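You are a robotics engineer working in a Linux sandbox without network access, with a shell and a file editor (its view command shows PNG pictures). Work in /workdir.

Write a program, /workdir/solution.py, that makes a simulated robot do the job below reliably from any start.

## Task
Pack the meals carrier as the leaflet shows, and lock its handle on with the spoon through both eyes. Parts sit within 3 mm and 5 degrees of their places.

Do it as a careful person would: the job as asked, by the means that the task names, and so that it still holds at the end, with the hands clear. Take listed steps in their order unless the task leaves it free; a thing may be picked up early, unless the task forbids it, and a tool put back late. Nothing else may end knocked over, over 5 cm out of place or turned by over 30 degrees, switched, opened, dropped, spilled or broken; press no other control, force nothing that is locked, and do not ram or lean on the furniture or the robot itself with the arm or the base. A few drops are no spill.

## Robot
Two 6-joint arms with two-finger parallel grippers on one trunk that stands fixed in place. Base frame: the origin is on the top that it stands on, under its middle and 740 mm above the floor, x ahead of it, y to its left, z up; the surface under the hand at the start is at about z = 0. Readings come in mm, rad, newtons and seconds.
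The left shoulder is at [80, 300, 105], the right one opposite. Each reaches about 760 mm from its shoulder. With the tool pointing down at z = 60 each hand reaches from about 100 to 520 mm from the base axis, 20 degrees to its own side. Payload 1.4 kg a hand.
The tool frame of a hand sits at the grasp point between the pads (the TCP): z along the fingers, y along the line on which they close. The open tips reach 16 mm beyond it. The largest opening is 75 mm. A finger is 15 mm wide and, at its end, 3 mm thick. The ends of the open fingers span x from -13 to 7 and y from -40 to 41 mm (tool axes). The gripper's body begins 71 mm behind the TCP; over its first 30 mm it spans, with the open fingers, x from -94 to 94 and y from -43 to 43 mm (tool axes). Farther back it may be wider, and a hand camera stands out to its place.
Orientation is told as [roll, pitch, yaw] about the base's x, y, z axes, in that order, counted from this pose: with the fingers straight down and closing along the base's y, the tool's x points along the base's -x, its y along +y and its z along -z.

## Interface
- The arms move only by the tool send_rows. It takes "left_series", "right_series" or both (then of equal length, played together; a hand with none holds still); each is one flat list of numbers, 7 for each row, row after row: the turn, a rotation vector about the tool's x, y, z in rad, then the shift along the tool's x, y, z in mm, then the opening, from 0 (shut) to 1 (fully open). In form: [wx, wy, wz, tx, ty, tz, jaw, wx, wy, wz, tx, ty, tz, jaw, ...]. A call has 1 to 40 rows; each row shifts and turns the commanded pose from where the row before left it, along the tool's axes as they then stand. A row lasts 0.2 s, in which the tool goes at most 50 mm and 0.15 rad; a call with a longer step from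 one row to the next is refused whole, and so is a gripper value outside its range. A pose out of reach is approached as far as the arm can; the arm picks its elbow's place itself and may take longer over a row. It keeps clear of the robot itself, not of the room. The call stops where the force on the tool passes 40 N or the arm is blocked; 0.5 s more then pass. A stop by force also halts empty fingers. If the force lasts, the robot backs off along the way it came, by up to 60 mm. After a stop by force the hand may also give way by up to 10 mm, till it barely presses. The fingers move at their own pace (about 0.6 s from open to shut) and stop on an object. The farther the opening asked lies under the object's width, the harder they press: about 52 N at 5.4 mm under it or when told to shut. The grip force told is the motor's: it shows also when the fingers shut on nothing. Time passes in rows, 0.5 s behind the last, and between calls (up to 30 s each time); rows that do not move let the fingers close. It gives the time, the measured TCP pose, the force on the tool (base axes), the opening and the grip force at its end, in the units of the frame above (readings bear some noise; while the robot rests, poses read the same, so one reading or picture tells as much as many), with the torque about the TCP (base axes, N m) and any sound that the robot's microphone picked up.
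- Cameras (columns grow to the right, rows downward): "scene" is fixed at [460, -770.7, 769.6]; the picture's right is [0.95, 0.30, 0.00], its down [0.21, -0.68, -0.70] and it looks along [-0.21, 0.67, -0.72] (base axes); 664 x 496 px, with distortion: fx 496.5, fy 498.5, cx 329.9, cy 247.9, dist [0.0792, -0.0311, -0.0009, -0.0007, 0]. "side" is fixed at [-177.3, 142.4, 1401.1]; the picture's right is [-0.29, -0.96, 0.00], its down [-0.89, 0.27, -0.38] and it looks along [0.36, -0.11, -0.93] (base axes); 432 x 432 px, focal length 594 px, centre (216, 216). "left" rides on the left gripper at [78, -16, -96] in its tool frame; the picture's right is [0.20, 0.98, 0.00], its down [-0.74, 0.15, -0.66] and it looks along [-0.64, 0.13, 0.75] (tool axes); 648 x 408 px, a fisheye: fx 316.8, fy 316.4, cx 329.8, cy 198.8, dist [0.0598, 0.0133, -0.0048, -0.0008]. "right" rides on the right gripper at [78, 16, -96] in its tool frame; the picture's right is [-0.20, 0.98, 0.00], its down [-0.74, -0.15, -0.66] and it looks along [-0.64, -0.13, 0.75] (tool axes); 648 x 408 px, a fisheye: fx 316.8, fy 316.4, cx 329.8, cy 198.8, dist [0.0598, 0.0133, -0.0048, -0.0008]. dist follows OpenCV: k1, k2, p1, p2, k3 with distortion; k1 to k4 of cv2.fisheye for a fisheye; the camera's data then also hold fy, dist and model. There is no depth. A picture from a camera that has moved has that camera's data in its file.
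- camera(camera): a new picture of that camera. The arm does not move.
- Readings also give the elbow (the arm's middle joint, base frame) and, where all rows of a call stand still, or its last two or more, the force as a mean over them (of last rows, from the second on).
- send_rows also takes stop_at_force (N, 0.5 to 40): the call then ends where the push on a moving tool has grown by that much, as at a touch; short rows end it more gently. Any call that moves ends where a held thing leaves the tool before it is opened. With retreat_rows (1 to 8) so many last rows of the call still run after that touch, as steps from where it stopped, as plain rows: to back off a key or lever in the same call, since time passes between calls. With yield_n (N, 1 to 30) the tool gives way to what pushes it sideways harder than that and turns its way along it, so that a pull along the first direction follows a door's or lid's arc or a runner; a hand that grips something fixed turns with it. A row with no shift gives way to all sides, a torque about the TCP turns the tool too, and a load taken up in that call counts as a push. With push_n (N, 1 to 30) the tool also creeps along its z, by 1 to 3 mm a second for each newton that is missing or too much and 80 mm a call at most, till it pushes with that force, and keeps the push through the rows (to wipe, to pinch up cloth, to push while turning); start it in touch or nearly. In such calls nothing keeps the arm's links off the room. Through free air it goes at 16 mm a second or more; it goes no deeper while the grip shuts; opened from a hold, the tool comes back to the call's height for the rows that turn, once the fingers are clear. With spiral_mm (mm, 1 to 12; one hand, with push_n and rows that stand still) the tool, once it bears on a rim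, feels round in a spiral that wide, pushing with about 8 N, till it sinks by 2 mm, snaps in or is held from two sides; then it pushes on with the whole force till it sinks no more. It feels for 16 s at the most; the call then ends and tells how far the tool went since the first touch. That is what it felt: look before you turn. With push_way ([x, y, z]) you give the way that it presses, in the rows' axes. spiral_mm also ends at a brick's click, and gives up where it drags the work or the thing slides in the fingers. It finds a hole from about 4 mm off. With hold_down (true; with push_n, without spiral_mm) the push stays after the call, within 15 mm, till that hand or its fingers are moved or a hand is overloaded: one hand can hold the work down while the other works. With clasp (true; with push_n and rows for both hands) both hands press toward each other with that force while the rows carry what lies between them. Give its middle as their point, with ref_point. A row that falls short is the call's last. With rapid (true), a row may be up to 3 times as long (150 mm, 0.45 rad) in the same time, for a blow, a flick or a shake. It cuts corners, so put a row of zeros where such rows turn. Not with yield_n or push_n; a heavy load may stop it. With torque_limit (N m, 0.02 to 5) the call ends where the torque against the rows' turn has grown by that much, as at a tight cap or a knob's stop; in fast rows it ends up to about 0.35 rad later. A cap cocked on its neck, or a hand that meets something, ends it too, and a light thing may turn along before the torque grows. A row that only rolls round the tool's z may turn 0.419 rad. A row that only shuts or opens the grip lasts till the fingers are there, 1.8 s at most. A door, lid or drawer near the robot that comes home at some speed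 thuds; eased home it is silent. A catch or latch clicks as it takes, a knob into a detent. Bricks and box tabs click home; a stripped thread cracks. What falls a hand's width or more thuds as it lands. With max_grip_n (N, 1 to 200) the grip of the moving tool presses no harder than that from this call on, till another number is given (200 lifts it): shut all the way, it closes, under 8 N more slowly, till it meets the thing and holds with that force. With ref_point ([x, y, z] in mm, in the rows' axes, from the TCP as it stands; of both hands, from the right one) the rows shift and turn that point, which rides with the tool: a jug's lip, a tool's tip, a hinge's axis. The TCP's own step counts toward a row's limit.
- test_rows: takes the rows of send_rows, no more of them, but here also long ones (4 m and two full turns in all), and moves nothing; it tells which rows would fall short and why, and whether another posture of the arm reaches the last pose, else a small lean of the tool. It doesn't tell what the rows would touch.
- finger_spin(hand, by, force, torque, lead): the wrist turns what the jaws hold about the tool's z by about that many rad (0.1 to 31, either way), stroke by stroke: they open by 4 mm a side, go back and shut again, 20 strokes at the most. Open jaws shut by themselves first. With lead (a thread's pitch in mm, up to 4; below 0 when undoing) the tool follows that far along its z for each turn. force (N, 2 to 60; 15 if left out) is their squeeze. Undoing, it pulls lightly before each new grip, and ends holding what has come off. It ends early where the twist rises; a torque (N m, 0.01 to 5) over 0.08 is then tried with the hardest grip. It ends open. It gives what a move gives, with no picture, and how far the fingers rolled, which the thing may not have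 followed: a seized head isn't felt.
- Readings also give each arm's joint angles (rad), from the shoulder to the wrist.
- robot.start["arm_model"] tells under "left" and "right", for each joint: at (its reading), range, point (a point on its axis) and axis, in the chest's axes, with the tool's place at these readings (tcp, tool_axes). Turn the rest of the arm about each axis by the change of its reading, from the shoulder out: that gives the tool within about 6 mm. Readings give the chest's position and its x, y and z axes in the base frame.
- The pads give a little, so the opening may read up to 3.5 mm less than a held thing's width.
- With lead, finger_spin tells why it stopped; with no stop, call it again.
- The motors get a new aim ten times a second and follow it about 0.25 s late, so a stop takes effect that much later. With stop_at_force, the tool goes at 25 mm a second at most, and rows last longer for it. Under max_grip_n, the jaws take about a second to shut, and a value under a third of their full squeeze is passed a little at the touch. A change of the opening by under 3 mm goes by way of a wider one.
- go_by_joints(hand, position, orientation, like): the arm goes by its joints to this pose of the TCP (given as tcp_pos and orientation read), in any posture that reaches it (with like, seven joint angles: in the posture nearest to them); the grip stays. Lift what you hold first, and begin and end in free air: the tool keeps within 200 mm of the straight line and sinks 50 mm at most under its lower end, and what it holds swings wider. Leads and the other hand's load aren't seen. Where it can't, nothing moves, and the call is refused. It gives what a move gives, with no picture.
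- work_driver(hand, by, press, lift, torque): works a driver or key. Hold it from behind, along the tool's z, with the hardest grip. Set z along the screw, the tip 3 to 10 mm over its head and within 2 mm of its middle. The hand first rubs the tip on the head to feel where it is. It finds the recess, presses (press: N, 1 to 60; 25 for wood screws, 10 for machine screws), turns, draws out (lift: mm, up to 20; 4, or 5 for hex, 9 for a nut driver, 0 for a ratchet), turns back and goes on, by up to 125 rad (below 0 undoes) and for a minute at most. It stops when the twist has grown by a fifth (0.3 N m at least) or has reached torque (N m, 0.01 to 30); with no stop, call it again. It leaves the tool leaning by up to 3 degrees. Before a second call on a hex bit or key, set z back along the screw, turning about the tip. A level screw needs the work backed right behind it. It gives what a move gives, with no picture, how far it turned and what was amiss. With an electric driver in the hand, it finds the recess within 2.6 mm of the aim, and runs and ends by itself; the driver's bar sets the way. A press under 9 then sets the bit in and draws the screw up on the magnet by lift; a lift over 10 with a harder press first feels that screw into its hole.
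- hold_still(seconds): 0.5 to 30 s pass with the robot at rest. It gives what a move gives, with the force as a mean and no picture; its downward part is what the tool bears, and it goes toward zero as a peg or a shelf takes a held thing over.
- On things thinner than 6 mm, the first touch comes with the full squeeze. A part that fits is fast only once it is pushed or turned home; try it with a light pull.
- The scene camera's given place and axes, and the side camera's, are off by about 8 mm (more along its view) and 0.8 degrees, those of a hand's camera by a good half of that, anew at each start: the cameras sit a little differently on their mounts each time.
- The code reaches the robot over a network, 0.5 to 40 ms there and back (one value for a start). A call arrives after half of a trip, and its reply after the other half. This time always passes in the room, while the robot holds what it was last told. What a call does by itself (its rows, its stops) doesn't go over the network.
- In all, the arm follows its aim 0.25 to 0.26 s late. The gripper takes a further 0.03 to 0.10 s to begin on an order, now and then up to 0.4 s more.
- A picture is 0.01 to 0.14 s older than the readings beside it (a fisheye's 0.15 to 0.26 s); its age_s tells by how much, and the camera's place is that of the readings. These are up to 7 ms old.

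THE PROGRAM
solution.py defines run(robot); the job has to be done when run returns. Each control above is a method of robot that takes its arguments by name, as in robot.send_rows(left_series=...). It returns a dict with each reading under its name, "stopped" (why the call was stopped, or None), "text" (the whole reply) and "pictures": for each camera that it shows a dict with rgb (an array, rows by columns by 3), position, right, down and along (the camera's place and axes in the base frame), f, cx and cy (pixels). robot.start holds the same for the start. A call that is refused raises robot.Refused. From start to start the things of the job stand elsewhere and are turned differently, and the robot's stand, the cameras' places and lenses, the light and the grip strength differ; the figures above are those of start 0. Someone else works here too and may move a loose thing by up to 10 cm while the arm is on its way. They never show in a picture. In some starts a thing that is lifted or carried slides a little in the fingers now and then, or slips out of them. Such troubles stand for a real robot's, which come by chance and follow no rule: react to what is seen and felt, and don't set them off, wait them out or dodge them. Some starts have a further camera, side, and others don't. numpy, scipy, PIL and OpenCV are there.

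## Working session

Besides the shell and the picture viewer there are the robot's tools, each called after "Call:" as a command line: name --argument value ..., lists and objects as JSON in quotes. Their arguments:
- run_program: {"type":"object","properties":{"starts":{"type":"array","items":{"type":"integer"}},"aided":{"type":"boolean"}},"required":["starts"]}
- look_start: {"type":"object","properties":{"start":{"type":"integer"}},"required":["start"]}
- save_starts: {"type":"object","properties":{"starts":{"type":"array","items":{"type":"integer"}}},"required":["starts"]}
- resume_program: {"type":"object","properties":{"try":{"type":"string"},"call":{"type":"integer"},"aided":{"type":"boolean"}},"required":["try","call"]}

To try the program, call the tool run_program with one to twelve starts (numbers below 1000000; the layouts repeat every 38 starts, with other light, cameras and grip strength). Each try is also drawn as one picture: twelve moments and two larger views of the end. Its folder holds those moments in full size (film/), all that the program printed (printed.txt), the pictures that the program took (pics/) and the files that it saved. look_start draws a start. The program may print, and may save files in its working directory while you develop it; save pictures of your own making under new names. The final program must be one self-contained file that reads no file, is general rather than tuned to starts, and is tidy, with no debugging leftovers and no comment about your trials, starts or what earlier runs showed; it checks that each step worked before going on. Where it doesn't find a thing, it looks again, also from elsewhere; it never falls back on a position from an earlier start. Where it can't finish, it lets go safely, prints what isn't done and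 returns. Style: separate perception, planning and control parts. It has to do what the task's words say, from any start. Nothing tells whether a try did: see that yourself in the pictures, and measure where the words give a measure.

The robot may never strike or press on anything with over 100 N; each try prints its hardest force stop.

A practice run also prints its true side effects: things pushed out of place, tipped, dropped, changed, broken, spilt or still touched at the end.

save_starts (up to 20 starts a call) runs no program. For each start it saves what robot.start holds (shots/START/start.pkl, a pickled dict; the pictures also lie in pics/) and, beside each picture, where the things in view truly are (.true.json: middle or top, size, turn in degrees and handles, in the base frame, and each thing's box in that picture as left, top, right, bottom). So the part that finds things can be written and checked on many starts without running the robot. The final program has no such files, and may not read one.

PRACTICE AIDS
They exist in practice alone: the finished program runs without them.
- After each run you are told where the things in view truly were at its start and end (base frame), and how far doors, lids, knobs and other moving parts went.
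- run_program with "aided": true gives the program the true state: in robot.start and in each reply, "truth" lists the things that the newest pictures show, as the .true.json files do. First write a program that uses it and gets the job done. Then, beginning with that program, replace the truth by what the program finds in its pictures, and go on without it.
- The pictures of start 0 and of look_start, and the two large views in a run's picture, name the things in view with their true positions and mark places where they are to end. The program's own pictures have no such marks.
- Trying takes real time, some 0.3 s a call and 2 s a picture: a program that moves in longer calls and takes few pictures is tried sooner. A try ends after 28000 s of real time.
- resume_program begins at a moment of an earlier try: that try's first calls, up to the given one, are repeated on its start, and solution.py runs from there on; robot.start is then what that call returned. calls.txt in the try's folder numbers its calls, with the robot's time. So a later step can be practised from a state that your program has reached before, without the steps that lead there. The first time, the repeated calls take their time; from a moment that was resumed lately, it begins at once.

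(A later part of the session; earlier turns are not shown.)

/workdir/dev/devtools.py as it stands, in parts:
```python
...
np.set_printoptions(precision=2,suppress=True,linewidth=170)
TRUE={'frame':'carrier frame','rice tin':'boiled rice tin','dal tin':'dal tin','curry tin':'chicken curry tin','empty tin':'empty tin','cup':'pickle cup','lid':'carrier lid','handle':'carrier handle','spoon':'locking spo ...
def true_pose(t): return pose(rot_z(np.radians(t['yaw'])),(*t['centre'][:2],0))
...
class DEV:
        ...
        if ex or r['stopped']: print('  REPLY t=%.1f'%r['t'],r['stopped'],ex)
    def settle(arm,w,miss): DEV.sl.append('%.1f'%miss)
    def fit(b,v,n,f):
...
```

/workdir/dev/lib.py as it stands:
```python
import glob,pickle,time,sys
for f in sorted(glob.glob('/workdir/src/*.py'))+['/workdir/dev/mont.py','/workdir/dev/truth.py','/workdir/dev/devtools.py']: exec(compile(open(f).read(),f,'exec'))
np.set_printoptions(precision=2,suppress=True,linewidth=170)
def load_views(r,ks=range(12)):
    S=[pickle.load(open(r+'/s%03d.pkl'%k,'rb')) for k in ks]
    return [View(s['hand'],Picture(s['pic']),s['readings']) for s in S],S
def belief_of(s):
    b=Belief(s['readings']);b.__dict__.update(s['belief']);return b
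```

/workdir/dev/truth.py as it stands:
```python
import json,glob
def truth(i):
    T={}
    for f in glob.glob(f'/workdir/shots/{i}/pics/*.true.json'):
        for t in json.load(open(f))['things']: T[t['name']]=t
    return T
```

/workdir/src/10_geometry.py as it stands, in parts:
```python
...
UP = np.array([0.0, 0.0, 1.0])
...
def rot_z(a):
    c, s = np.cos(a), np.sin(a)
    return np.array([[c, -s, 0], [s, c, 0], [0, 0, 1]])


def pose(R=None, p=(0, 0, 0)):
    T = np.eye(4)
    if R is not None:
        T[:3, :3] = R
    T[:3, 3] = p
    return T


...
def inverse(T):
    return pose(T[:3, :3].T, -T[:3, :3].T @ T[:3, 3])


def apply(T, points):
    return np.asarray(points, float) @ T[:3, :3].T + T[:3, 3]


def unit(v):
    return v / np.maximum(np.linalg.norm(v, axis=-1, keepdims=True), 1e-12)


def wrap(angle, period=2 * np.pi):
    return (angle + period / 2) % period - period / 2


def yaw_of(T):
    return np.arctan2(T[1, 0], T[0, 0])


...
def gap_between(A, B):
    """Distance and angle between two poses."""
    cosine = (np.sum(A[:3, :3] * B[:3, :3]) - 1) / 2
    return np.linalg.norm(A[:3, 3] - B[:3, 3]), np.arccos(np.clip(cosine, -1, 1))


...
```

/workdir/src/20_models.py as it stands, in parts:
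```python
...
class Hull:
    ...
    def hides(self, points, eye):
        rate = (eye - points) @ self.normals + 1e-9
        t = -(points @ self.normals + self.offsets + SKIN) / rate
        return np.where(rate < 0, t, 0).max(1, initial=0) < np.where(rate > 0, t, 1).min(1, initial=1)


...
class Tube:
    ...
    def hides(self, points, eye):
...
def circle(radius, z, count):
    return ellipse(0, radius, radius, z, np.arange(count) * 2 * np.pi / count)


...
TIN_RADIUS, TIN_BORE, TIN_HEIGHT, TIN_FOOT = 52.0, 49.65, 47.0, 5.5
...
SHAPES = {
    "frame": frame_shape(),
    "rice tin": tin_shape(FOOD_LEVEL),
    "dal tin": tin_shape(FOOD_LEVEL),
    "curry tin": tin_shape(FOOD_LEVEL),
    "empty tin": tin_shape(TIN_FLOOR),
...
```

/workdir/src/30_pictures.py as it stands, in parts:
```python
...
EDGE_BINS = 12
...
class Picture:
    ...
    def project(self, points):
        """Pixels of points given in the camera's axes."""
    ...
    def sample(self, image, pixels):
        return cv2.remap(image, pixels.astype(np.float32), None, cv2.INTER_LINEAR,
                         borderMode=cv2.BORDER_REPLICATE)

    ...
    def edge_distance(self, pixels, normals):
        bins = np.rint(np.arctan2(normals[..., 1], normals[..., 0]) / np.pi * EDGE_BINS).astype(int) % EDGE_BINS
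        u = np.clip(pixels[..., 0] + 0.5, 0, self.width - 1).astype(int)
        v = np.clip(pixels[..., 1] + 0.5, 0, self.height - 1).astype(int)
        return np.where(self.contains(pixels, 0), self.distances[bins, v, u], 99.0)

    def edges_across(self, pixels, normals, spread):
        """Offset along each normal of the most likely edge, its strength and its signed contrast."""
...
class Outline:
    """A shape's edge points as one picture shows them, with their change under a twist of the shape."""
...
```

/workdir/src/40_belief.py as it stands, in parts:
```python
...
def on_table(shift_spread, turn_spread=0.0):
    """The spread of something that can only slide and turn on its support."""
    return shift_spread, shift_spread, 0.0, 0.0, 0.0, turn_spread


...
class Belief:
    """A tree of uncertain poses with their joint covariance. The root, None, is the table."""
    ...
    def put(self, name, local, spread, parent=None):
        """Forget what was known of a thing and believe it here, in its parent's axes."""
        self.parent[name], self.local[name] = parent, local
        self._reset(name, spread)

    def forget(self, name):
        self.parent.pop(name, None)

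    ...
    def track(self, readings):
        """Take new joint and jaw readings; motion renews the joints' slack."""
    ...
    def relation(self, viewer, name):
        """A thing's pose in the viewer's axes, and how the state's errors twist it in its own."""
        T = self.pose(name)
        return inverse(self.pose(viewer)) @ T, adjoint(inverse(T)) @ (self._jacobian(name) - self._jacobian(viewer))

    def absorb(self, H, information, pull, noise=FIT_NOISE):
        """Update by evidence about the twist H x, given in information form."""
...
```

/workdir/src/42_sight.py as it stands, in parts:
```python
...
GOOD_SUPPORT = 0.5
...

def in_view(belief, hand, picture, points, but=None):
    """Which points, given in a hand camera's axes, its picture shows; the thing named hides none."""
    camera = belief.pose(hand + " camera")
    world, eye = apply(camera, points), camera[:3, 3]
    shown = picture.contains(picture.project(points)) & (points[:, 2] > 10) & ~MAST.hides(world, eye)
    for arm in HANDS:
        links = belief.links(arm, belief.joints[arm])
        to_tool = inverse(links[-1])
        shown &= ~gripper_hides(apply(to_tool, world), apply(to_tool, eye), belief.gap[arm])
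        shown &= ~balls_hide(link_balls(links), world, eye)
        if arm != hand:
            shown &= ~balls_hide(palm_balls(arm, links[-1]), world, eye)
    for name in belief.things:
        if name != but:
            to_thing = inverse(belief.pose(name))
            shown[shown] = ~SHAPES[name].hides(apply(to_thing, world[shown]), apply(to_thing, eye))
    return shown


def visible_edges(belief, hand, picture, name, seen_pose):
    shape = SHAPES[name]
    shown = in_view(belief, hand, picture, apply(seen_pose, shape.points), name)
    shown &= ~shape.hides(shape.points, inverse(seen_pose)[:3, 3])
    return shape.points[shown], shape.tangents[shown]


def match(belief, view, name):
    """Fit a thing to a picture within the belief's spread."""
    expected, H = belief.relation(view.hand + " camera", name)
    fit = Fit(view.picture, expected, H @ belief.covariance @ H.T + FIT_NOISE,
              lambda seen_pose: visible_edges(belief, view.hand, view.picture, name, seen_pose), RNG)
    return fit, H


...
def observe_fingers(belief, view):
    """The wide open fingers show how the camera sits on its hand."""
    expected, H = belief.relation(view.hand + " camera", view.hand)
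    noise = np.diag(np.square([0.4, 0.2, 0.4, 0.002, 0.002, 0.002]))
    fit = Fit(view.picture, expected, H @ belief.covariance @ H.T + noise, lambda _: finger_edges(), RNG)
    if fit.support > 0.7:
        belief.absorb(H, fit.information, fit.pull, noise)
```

View /workdir/dev/a.png

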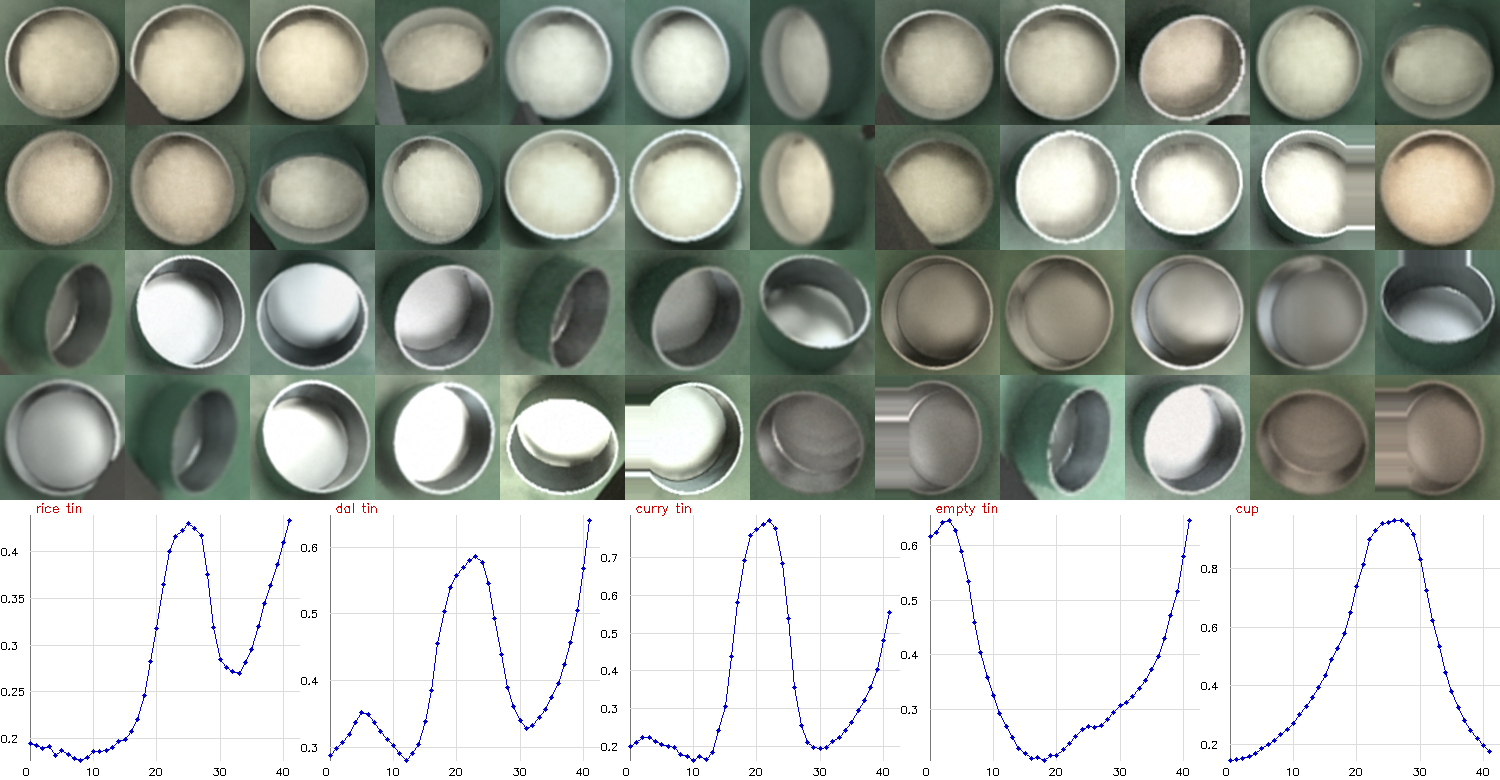

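```bash
cd /workdir && export OMP_NUM_THREADS=1 OPENBLAS_NUM_THREADS=1 && cat > src/44_finder.py <<'E'
# =============================================================================
# Perception: finding things on the table
# =============================================================================

CELL = 3.0
TABLE_CORNERS = np.array([(30.0, -690.0), (790.0, 790.0)])
# Redness and yellowness of what a thing holds or is made of, and how far above its foot that is seen.
TINTS = {"dal tin": (0.11, 0.27, 23), "curry tin": (0.33, 0.1, 22), "cup": (0.33, 0.06, 24),
         "rice tin": (0.01, 0.03, 25), "empty tin": (0, 0.02, 25), "lid": (0, 0.02, 8), "frame": (0, 0.02, 5)}
SEARCH_ORDER = ("dal tin", "curry tin", "cup", "leaflet", "rice tin", "empty tin", "frame", "spoon", "rest", "handle", "lid")


def tint_match(rgb, name):
    red, green, blue = np.moveaxis(rgb.astype(np.float32), -1, 0)
    total, (redness, yellowness, _) = red + green + blue + 15, TINTS[name]
    miss = np.hypot((red - green) / total - redness, (green - blue) / total - yellowness)
    return np.exp(-0.5 * (miss / (0.05 + 0.2 * np.hypot(redness, yellowness))) ** 2)


class Overlay:
    """A picture laid over a grid on the table, to try a shape at every place at once."""

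    def __init__(self, belief, view, corners):
        belief.track(view.readings)
        self.picture, self.to_camera = view.picture, inverse(belief.pose(view.hand + " camera"))
        xs, ys = (np.arange(low, high, CELL) for low, high in corners.T)
        self.places = np.stack(np.meshgrid(xs, ys, [0.0], indexing="ij"), -1)[:, :, 0]
        coarse = apply(self.to_camera, self.places[1::3, 1::3] + 20 * UP)
        shown = in_view(belief, view.hand, view.picture, coarse.reshape(-1, 3), set(SHAPES) - {"leaflet"})
        self.shown = cv2.resize(shown.reshape(coarse.shape[:2]).astype(np.float32), (len(ys), len(xs)))
        self.levels, self.maps = {}, {}

    def _level(self, z):
        """The pixels of the grid at a height, and their change along x, y and z."""
        if z not in self.levels:
            here, above = (self.picture.project(apply(self.to_camera, self.places + height * UP)).astype(np.float32)
                           for height in (z, z + CELL))
            self.levels[z] = here, np.stack([*np.gradient(here, axis=(0, 1)), above - here])
        return self.levels[z]

    def _edges(self, z, tangent):
        """Where an edge of this direction stands out from its surroundings."""
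        heading = round(np.arctan2(tangent[1], tangent[0]) / np.pi * EDGE_BINS) if abs(tangent[2]) < 0.99 else 0
        key = z, round(tangent[2], 1), heading % (2 * EDGE_BINS if tangent[2] else EDGE_BINS)
        if key not in self.maps:
            pixels, slopes = self._level(z)
            normals = np.tensordot(tangent.astype(np.float32), slopes, 1)[..., ::-1] * np.float32([1, -1])
            near = np.maximum(0, 1 - self.picture.edge_distance(pixels, normals).astype(np.float32) / 4.5)
            self.maps[key] = near - cv2.blur(near, (15, 15))
        return self.maps[key]

    def guesses(self, name, stances, allowed):
        """The two places where the thing fits best, each as score and pose."""
        shape = SHAPES[name]
        chosen = np.linspace(0, len(shape.points) - 1, 48).astype(int)
        best, stance_at = np.full(self.shown.shape, -1, np.float32), np.zeros(self.shown.shape, int)
        for k, stance in enumerate(stances):
            total = np.zeros_like(best)
            for point, tangent in zip(apply(stance, shape.points[chosen]), shape.tangents[chosen] @ stance[:3, :3].T):
                cells = np.rint(point[:2] / CELL).astype(int)
                source, target = (tuple(slice(max(0, c), max(0, n + c)) for c, n in zip(sign * cells, total.shape))
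                                  for sign in (1, -1))
                total[target] += self._edges(round(point[2]), tangent)[source]
            stance_at[total > best] = k
            best = np.maximum(best, total)
        window = (int(shape.radius / CELL) | 1,) * 2
        score = best / len(chosen) * np.minimum(1, 1.6 * cv2.blur(self.shown, window)) * allowed(self.places)
        if name in TINTS:
            colours = self.picture.sample(self.picture.rgb, self._level(TINTS[name][2])[0])
            score *= 0.2 + cv2.blur(tint_match(colours, name), window)
        for _ in range(2):
            cell = np.unravel_index(score.argmax(), score.shape)
            yield score[cell], pose(p=self.places[cell]) @ stances[stance_at[cell]]
            score[np.linalg.norm(self.places - self.places[cell], axis=-1) < 30] = 0


def stances(name):
    """The ways a thing may stand at one place. The leaflet faces the robot."""
    shape = SHAPES[name]
    low, high = (-2.1, -1.05) if name == "leaflet" else (0, shape.symmetry + 1e-6)
    return [pose(rot_z(yaw)) for yaw in np.arange(low, high, 6 / shape.radius)]


def probe(belief, view, name, radius, height):
    """Colours along a circle within a round thing, and which of its points are in view."""
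    seen_pose, points = belief.relation(view.hand + " camera", name)[0], circle(radius, height, 24)[:, :3]
    shown = in_view(belief, view.hand, view.picture, apply(seen_pose, points), [name])
    shown &= ~SHAPES[name].solids[0].hides(points, inverse(seen_pose)[:3, 3])
    return view.picture.sample(view.picture.rgb, view.picture.project(apply(seen_pose, points))[None])[0], shown


def looks_right(belief, views, name):
    """Whether a thing has its colour, and a pale tin its filling: rice hides the lower wall, and is brighter."""
    if name not in TINTS:
        return True
    tints, filling = [], []
    for view in views:
        belief.track(view.readings)
        colours, shown = probe(belief, view, name, 0.6 * SHAPES[name].radius, TINTS[name][2])
        tints += list(tint_match(colours[shown], name))
        if name in ("rice tin", "empty tin"):
            (lower, shown), (upper, _) = (probe(belief, view, name, TIN_BORE, height) for height in (11, 35))
            filling += list(np.log((lower.sum(1) + 15.0) / (upper.sum(1) + 15.0))[shown])
    DEV.looks(name, tints, filling)  # DEV
    if name in ("rice tin", "empty tin") and (len(filling) < 8 or (np.median(filling) > 0.1) != (name == "rice tin")):
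        return False
    return len(tints) >= 8 and np.mean(tints) > 0.3


def weigh(belief, views, name, guess):
    """Try a guess from the first view against all of them: its merit, and the belief that it leads to."""
    trial, showing, seen, expected = copy.deepcopy(belief), [], 0.0, 0.0
    trial.put(name, guess, on_table(25, 0.08 if SHAPES[name].symmetry else 0))
    for view in views:
        trial.track(view.readings)
        fit, H = match(trial, view, name)
        share = len(fit.points) / len(SHAPES[name].points)
        if share > 0.15 and fit.support > GOOD_SUPPORT:
            trial.absorb(H, fit.information, fit.pull)
            showing.append(view)
        if not showing:
            return 0.0, None
        share *= min(1.0, 450 / np.linalg.norm(fit.expected[:3, 3])) ** 2
        seen, expected = seen + share * fit.support, expected + share
    return seen / (expected + 0.12) * looks_right(trial, showing, name), trial


def find(belief, views, name, corners=TABLE_CORNERS):
    """Search some views for a thing on the table, and believe in it if it is found."""
    scene = copy.deepcopy(belief)
    scene.forget(name)

    def allowed(places):
        others = [other for other in scene.things if other in TINTS and scene.parent[other] is None]
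        return np.all([np.linalg.norm(places - scene.pose(other)[:3, 3], axis=-1) > SHAPES[other].radius + 10
                       for other in others], axis=0)

    guesses = [(score, guess, view) for view in views
               for score, guess in Overlay(scene, view, corners).guesses(name, stances(name), allowed)]
    guesses.sort(key=lambda entry: -entry[0])
    best, most, tried = None, 0.55, []
    for score, guess, view in guesses:
        if len(tried) < 6 and most < 0.72 and score > 0.08 and sum(gap_between(guess, T)[0] < 25 for T in tried) < 2:
            tried.append(guess)
            merit, trial = weigh(scene, sorted(views, key=lambda other: (other is not view, other.hand != view.hand)), name, guess)
            DEV.guess(name, score, guess, merit)  # DEV
            if merit > most:
                best, most = trial, merit
    if best:
        vars(belief).update(vars(best))
    return best is not None
E
python - <<'E'
s=open('src/42_sight.py').read()
s=s.replace('def in_view(belief, hand, picture, points, but=None):\n    """Which points, given in a hand camera\'s axes, its picture shows; the thing named hides none."""','def in_view(belief, hand, picture, points, but=()):\n    """Which points, given in a hand camera\'s axes, its picture shows; the things named hide none."""')
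s=s.replace('if name != but:','if name not in but:').replace('apply(seen_pose, shape.points), name)','apply(seen_pose, shape.points), [name])')
open('src/42_sight.py','w').write(s)
s=open('dev/devtools.py').read()
s=s.replace("    def settle(arm","""    gl=[];lk=''
    def looks(n,t,f): DEV.lk=' t%.2f'%np.mean(t or [0])+(' f%.2f/%d'%(np.median(f),len(f)) if f else '')
    def guess(n,s,g,m):
        t=DEV.truth.get(TRUE[n]);DEV.gl.append('s%.2f %s m%.2f%s'%(s,'d%d'%gap_between(g,true_pose(t))[0] if t else '(%d,%d)'%(*g[:2,3],),m,DEV.lk));DEV.lk=''
    def settle(arm""")
open('dev/devtools.py','w').write(s)
E
cd dev; cat > findtest.py <<'E'
from lib import *
for r in sorted(glob.glob(sys.argv[1]))[int(sys.argv[2])::2]:
    V,S=load_views(r);b=Belief(V[0].readings);DEV.truth=S[-1]['truth'];DEV.quiet=True;print(r[-11:])
    for v in V[::6]: observe_fingers(b,v)
    for n in SEARCH_ORDER:
        t=time.time();DEV.gl=[];ok=find(b,V,n);T=true_pose(DEV.truth[TRUE[n]])
        print('  %-9s %s %.0fs'%(n,'%.1f/%.0f'%(gap_between(T,b.pose(n))[0],np.degrees(wrap(yaw_of(T)-yaw_of(b.pose(n)),SHAPES[n].symmetry or 1e-6))) if ok else 'MISSING',time.time()-t),' | '.join(DEV.gl),flush=True)
E
(timeout 500 python findtest.py '/workdir/runs/014_start4[27]' 0 > o1 2>&1 & timeout 500 python findtest.py '/workdir/runs/014_start4[27]' 1 >o2 2>&1; wait); cat o1 o2
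```

```text
014_start42
  dal tin   3.2/-0 6s s0.43 d48 m0.41 t0.69 | s0.40 d29 m0.68 t0.66 | s0.31 d25 m0.65 t0.66 | s0.18 d40 m0.69 t0.73 | s0.13 d23 m0.69 t0.72 | s0.12 d437 m0.00 t0.04
  curry tin 5.4/0 3s s0.48 d4 m0.69 t0.79 | s0.45 d4 m0.73 t0.80
  cup       3.6/-0 2s s0.60 d1 m0.83 t0.76
  leaflet   0.8/1 14s s0.40 d1 m0.92
  rice tin  MISSING 4s s0.55 d2 m0.00 t0.94 f0.06/48 | s0.55 d2 m0.00 t0.94 f0.05/48 | s0.55 d549 m0.00 t0.76 f-0.11/55 | s0.50 d233 m0.00 | s0.50 d549 m0.00 t0.76 f-0.11/55 | s0.42 d231 m0.00
  empty tin 2.9/-0 3s s0.60 d4 m0.85 t0.87 f-0.11/55
  frame     3.4/0 14s s0.45 d4 m0.81 t0.81
  spoon     2.2/0 7s s0.39 d2 m0.90
  rest      1.1/-0 4s s0.33 d2 m0.75
  handle    1.4/1 4s s0.59 d2 m0.90
  lid       1.7/-0 2s s0.59 d1 m0.82 t0.78
014_start47
  dal tin   2.3/0 4s s0.56 d13 m0.80 t0.85
  curry tin 3.8/-0 3s s0.55 d5 m0.75 t0.94
  cup       3.2/0 2s s0.55 d1 m0.86 t0.65
  leaflet   3.0/-0 15s s0.42 d6 m0.92
  rice tin  MISSING 4s s0.66 d482 m0.00 t0.93 f-0.09/82 | s0.62 d482 m0.00 t0.93 f-0.09/82 | s0.61 d5 m0.00 t0.96 f0.07/39 | s0.56 d171 m0.00 t0.82 f-0.02/43 | s0.50 d182 m0.00 | s0.50 d2 m0.00 t0.96 f0.07/39
  empty tin 0.9/-0 3s s0.62 d341 m0.47 t0.92 f-0.07/43 | s0.61 d2 m0.82 t0.91 f-0.09/82
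  frame     3.1/-0 14s s0.63 d2 m0.79 t0.91
  spoon     0.5/-1 7s s0.48 d1 m0.92
  rest      0.6/-1 4s s0.32 d1 m0.78
  handle    3.6/-1 3s s0.56 d4 m0.92
  lid       5.1/-0 2s s0.61 d5 m0.82 t0.83
```

```bash
cd /workdir/dev && export OMP_NUM_THREADS=1 OPENBLAS_NUM_THREADS=1 && cat > t.py <<'E'
from lib import *
M=pickle.load(open('aided_maps.pkl','rb'));I=[]
for n in ('rice tin','empty tin'):
  R=[];PV=[]
  for r in M:
    V,S=load_views(r);b=Belief(V[0].readings);b.__dict__.update(copy.deepcopy(M[r]));F=[]
    for v in V:
        b.track(v.readings);P=b.relation(v.hand+' camera',n)[0];eye=inverse(P)[:3,3]
        c,sh=probe(b,v,n,TIN_BORE,6);pts=circle(TIN_BORE,6,24)[:,:3]
        span=np.linalg.norm(v.picture.project(apply(P,pts))-v.picture.project(apply(P,pts+41*UP)),axis=1)
        facing=(unit(eye-pts)*-unit(pts*[1,1,0])).sum(1);sh&=facing>.2
        if sh.sum()<3: continue
        L=lambda r,z:np.log(probe(b,v,n,r,z)[0].astype(float).sum(1)+15)
        Y=lambda r,z:(lambda c:(c[:,0]+c[:,1]-2*c[:,2])/(c.sum(1)+15))(probe(b,v,n,r,z)[0].astype(float))
        e=circle(TIN_BORE,2.5,24);o=Outline(v.picture,P,e[:,:3],e[:,3:]);off,st,_=v.picture.edges_across(o.pixels,o.normals,.8)
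        f=np.c_[L(TIN_BORE,8)-L(TIN_BORE,33),L(TIN_BORE,10)-L(TIN_BORE,29),L(TIN_BORE,10)-np.median(L(85,0)),st*(abs(off)<1.5),Y(TIN_BORE,10)-Y(51,47),L(TIN_BORE,-6)-L(TIN_BORE,10)][sh];F+=list(f);PV.append(np.median(f,0))
    R.append(np.r_[np.median(F or [[9]*6],0),len(F)])
  print(n);print(np.array(R).T);print(np.percentile(PV,[0,10,50,90,100],axis=0).T)
E
python t.py
```

```text
rice tin
[[ 0.17  0.13  0.08  0.15  0.11  0.01  0.14  0.16  0.01  0.14  0.14  0.08]
 [ 0.15  0.13  0.07  0.16  0.13  0.05  0.19  0.14  0.02  0.11  0.14  0.08]
 [ 0.55  0.53  0.31  0.37  0.55  0.53  0.6   0.43  0.46  0.68  0.16  0.58]
 [ 1.49  1.43  2.    3.89  2.07  3.47  1.46  1.93  2.54  0.67  2.51  0.  ]
 [ 0.04  0.04  0.06  0.07  0.04  0.03  0.04  0.05  0.04 -0.    0.04  0.04]
 [ 0.08  0.1   0.12  0.19  0.09  0.11  0.1   0.1   0.05 -0.01  0.15  0.07]
 [21.   36.   21.   37.   30.   23.   34.   47.   15.   25.   36.   21.  ]]
[[-0.1   0.01  0.12  0.27  0.39]
 [-0.12  0.02  0.11  0.25  0.32]
 [-0.12  0.17  0.52  0.69  1.1 ]
 [ 0.    0.    2.39  4.39  9.48]
 [-0.03  0.02  0.04  0.07  0.09]
 [-0.09  0.03  0.1   0.2   0.4 ]]
empty tin
[[-0.05 -0.16 -0.1  -0.12 -0.1  -0.15 -0.1  -0.05 -0.15 -0.05 -0.12 -0.08]
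 [-0.05 -0.1  -0.14 -0.09 -0.07 -0.11 -0.1  -0.04 -0.1  -0.08 -0.09 -0.08]
 [-0.52 -0.82 -0.38 -0.53 -0.07  0.11 -0.4  -0.43 -0.54  0.06 -0.47 -0.14]
 [ 9.38 17.38 16.17 15.34  9.15 11.58 11.82 16.57 25.   13.   10.11 10.7 ]
 [-0.   -0.04 -0.01  0.   -0.   -0.   -0.    0.01  0.03 -0.   -0.02  0.  ]
 [ 0.35  0.57  0.43  0.5   0.15  0.02  0.35  0.5   0.44  0.13  0.38  0.18]
 [34.   10.   18.   27.   51.   40.   27.   34.   30.   40.   34.   38.  ]]
[[-0.27 -0.2  -0.1   0.09  0.41]
 [-0.26 -0.19 -0.09 -0.01  0.31]
 [-0.82 -0.66 -0.39  0.19  0.49]
 [ 0.    5.78 12.37 27.81 33.1 ]
 [-0.04 -0.03 -0.    0.02  0.04]
 [-0.28 -0.06  0.3   0.67  1.15]]
```

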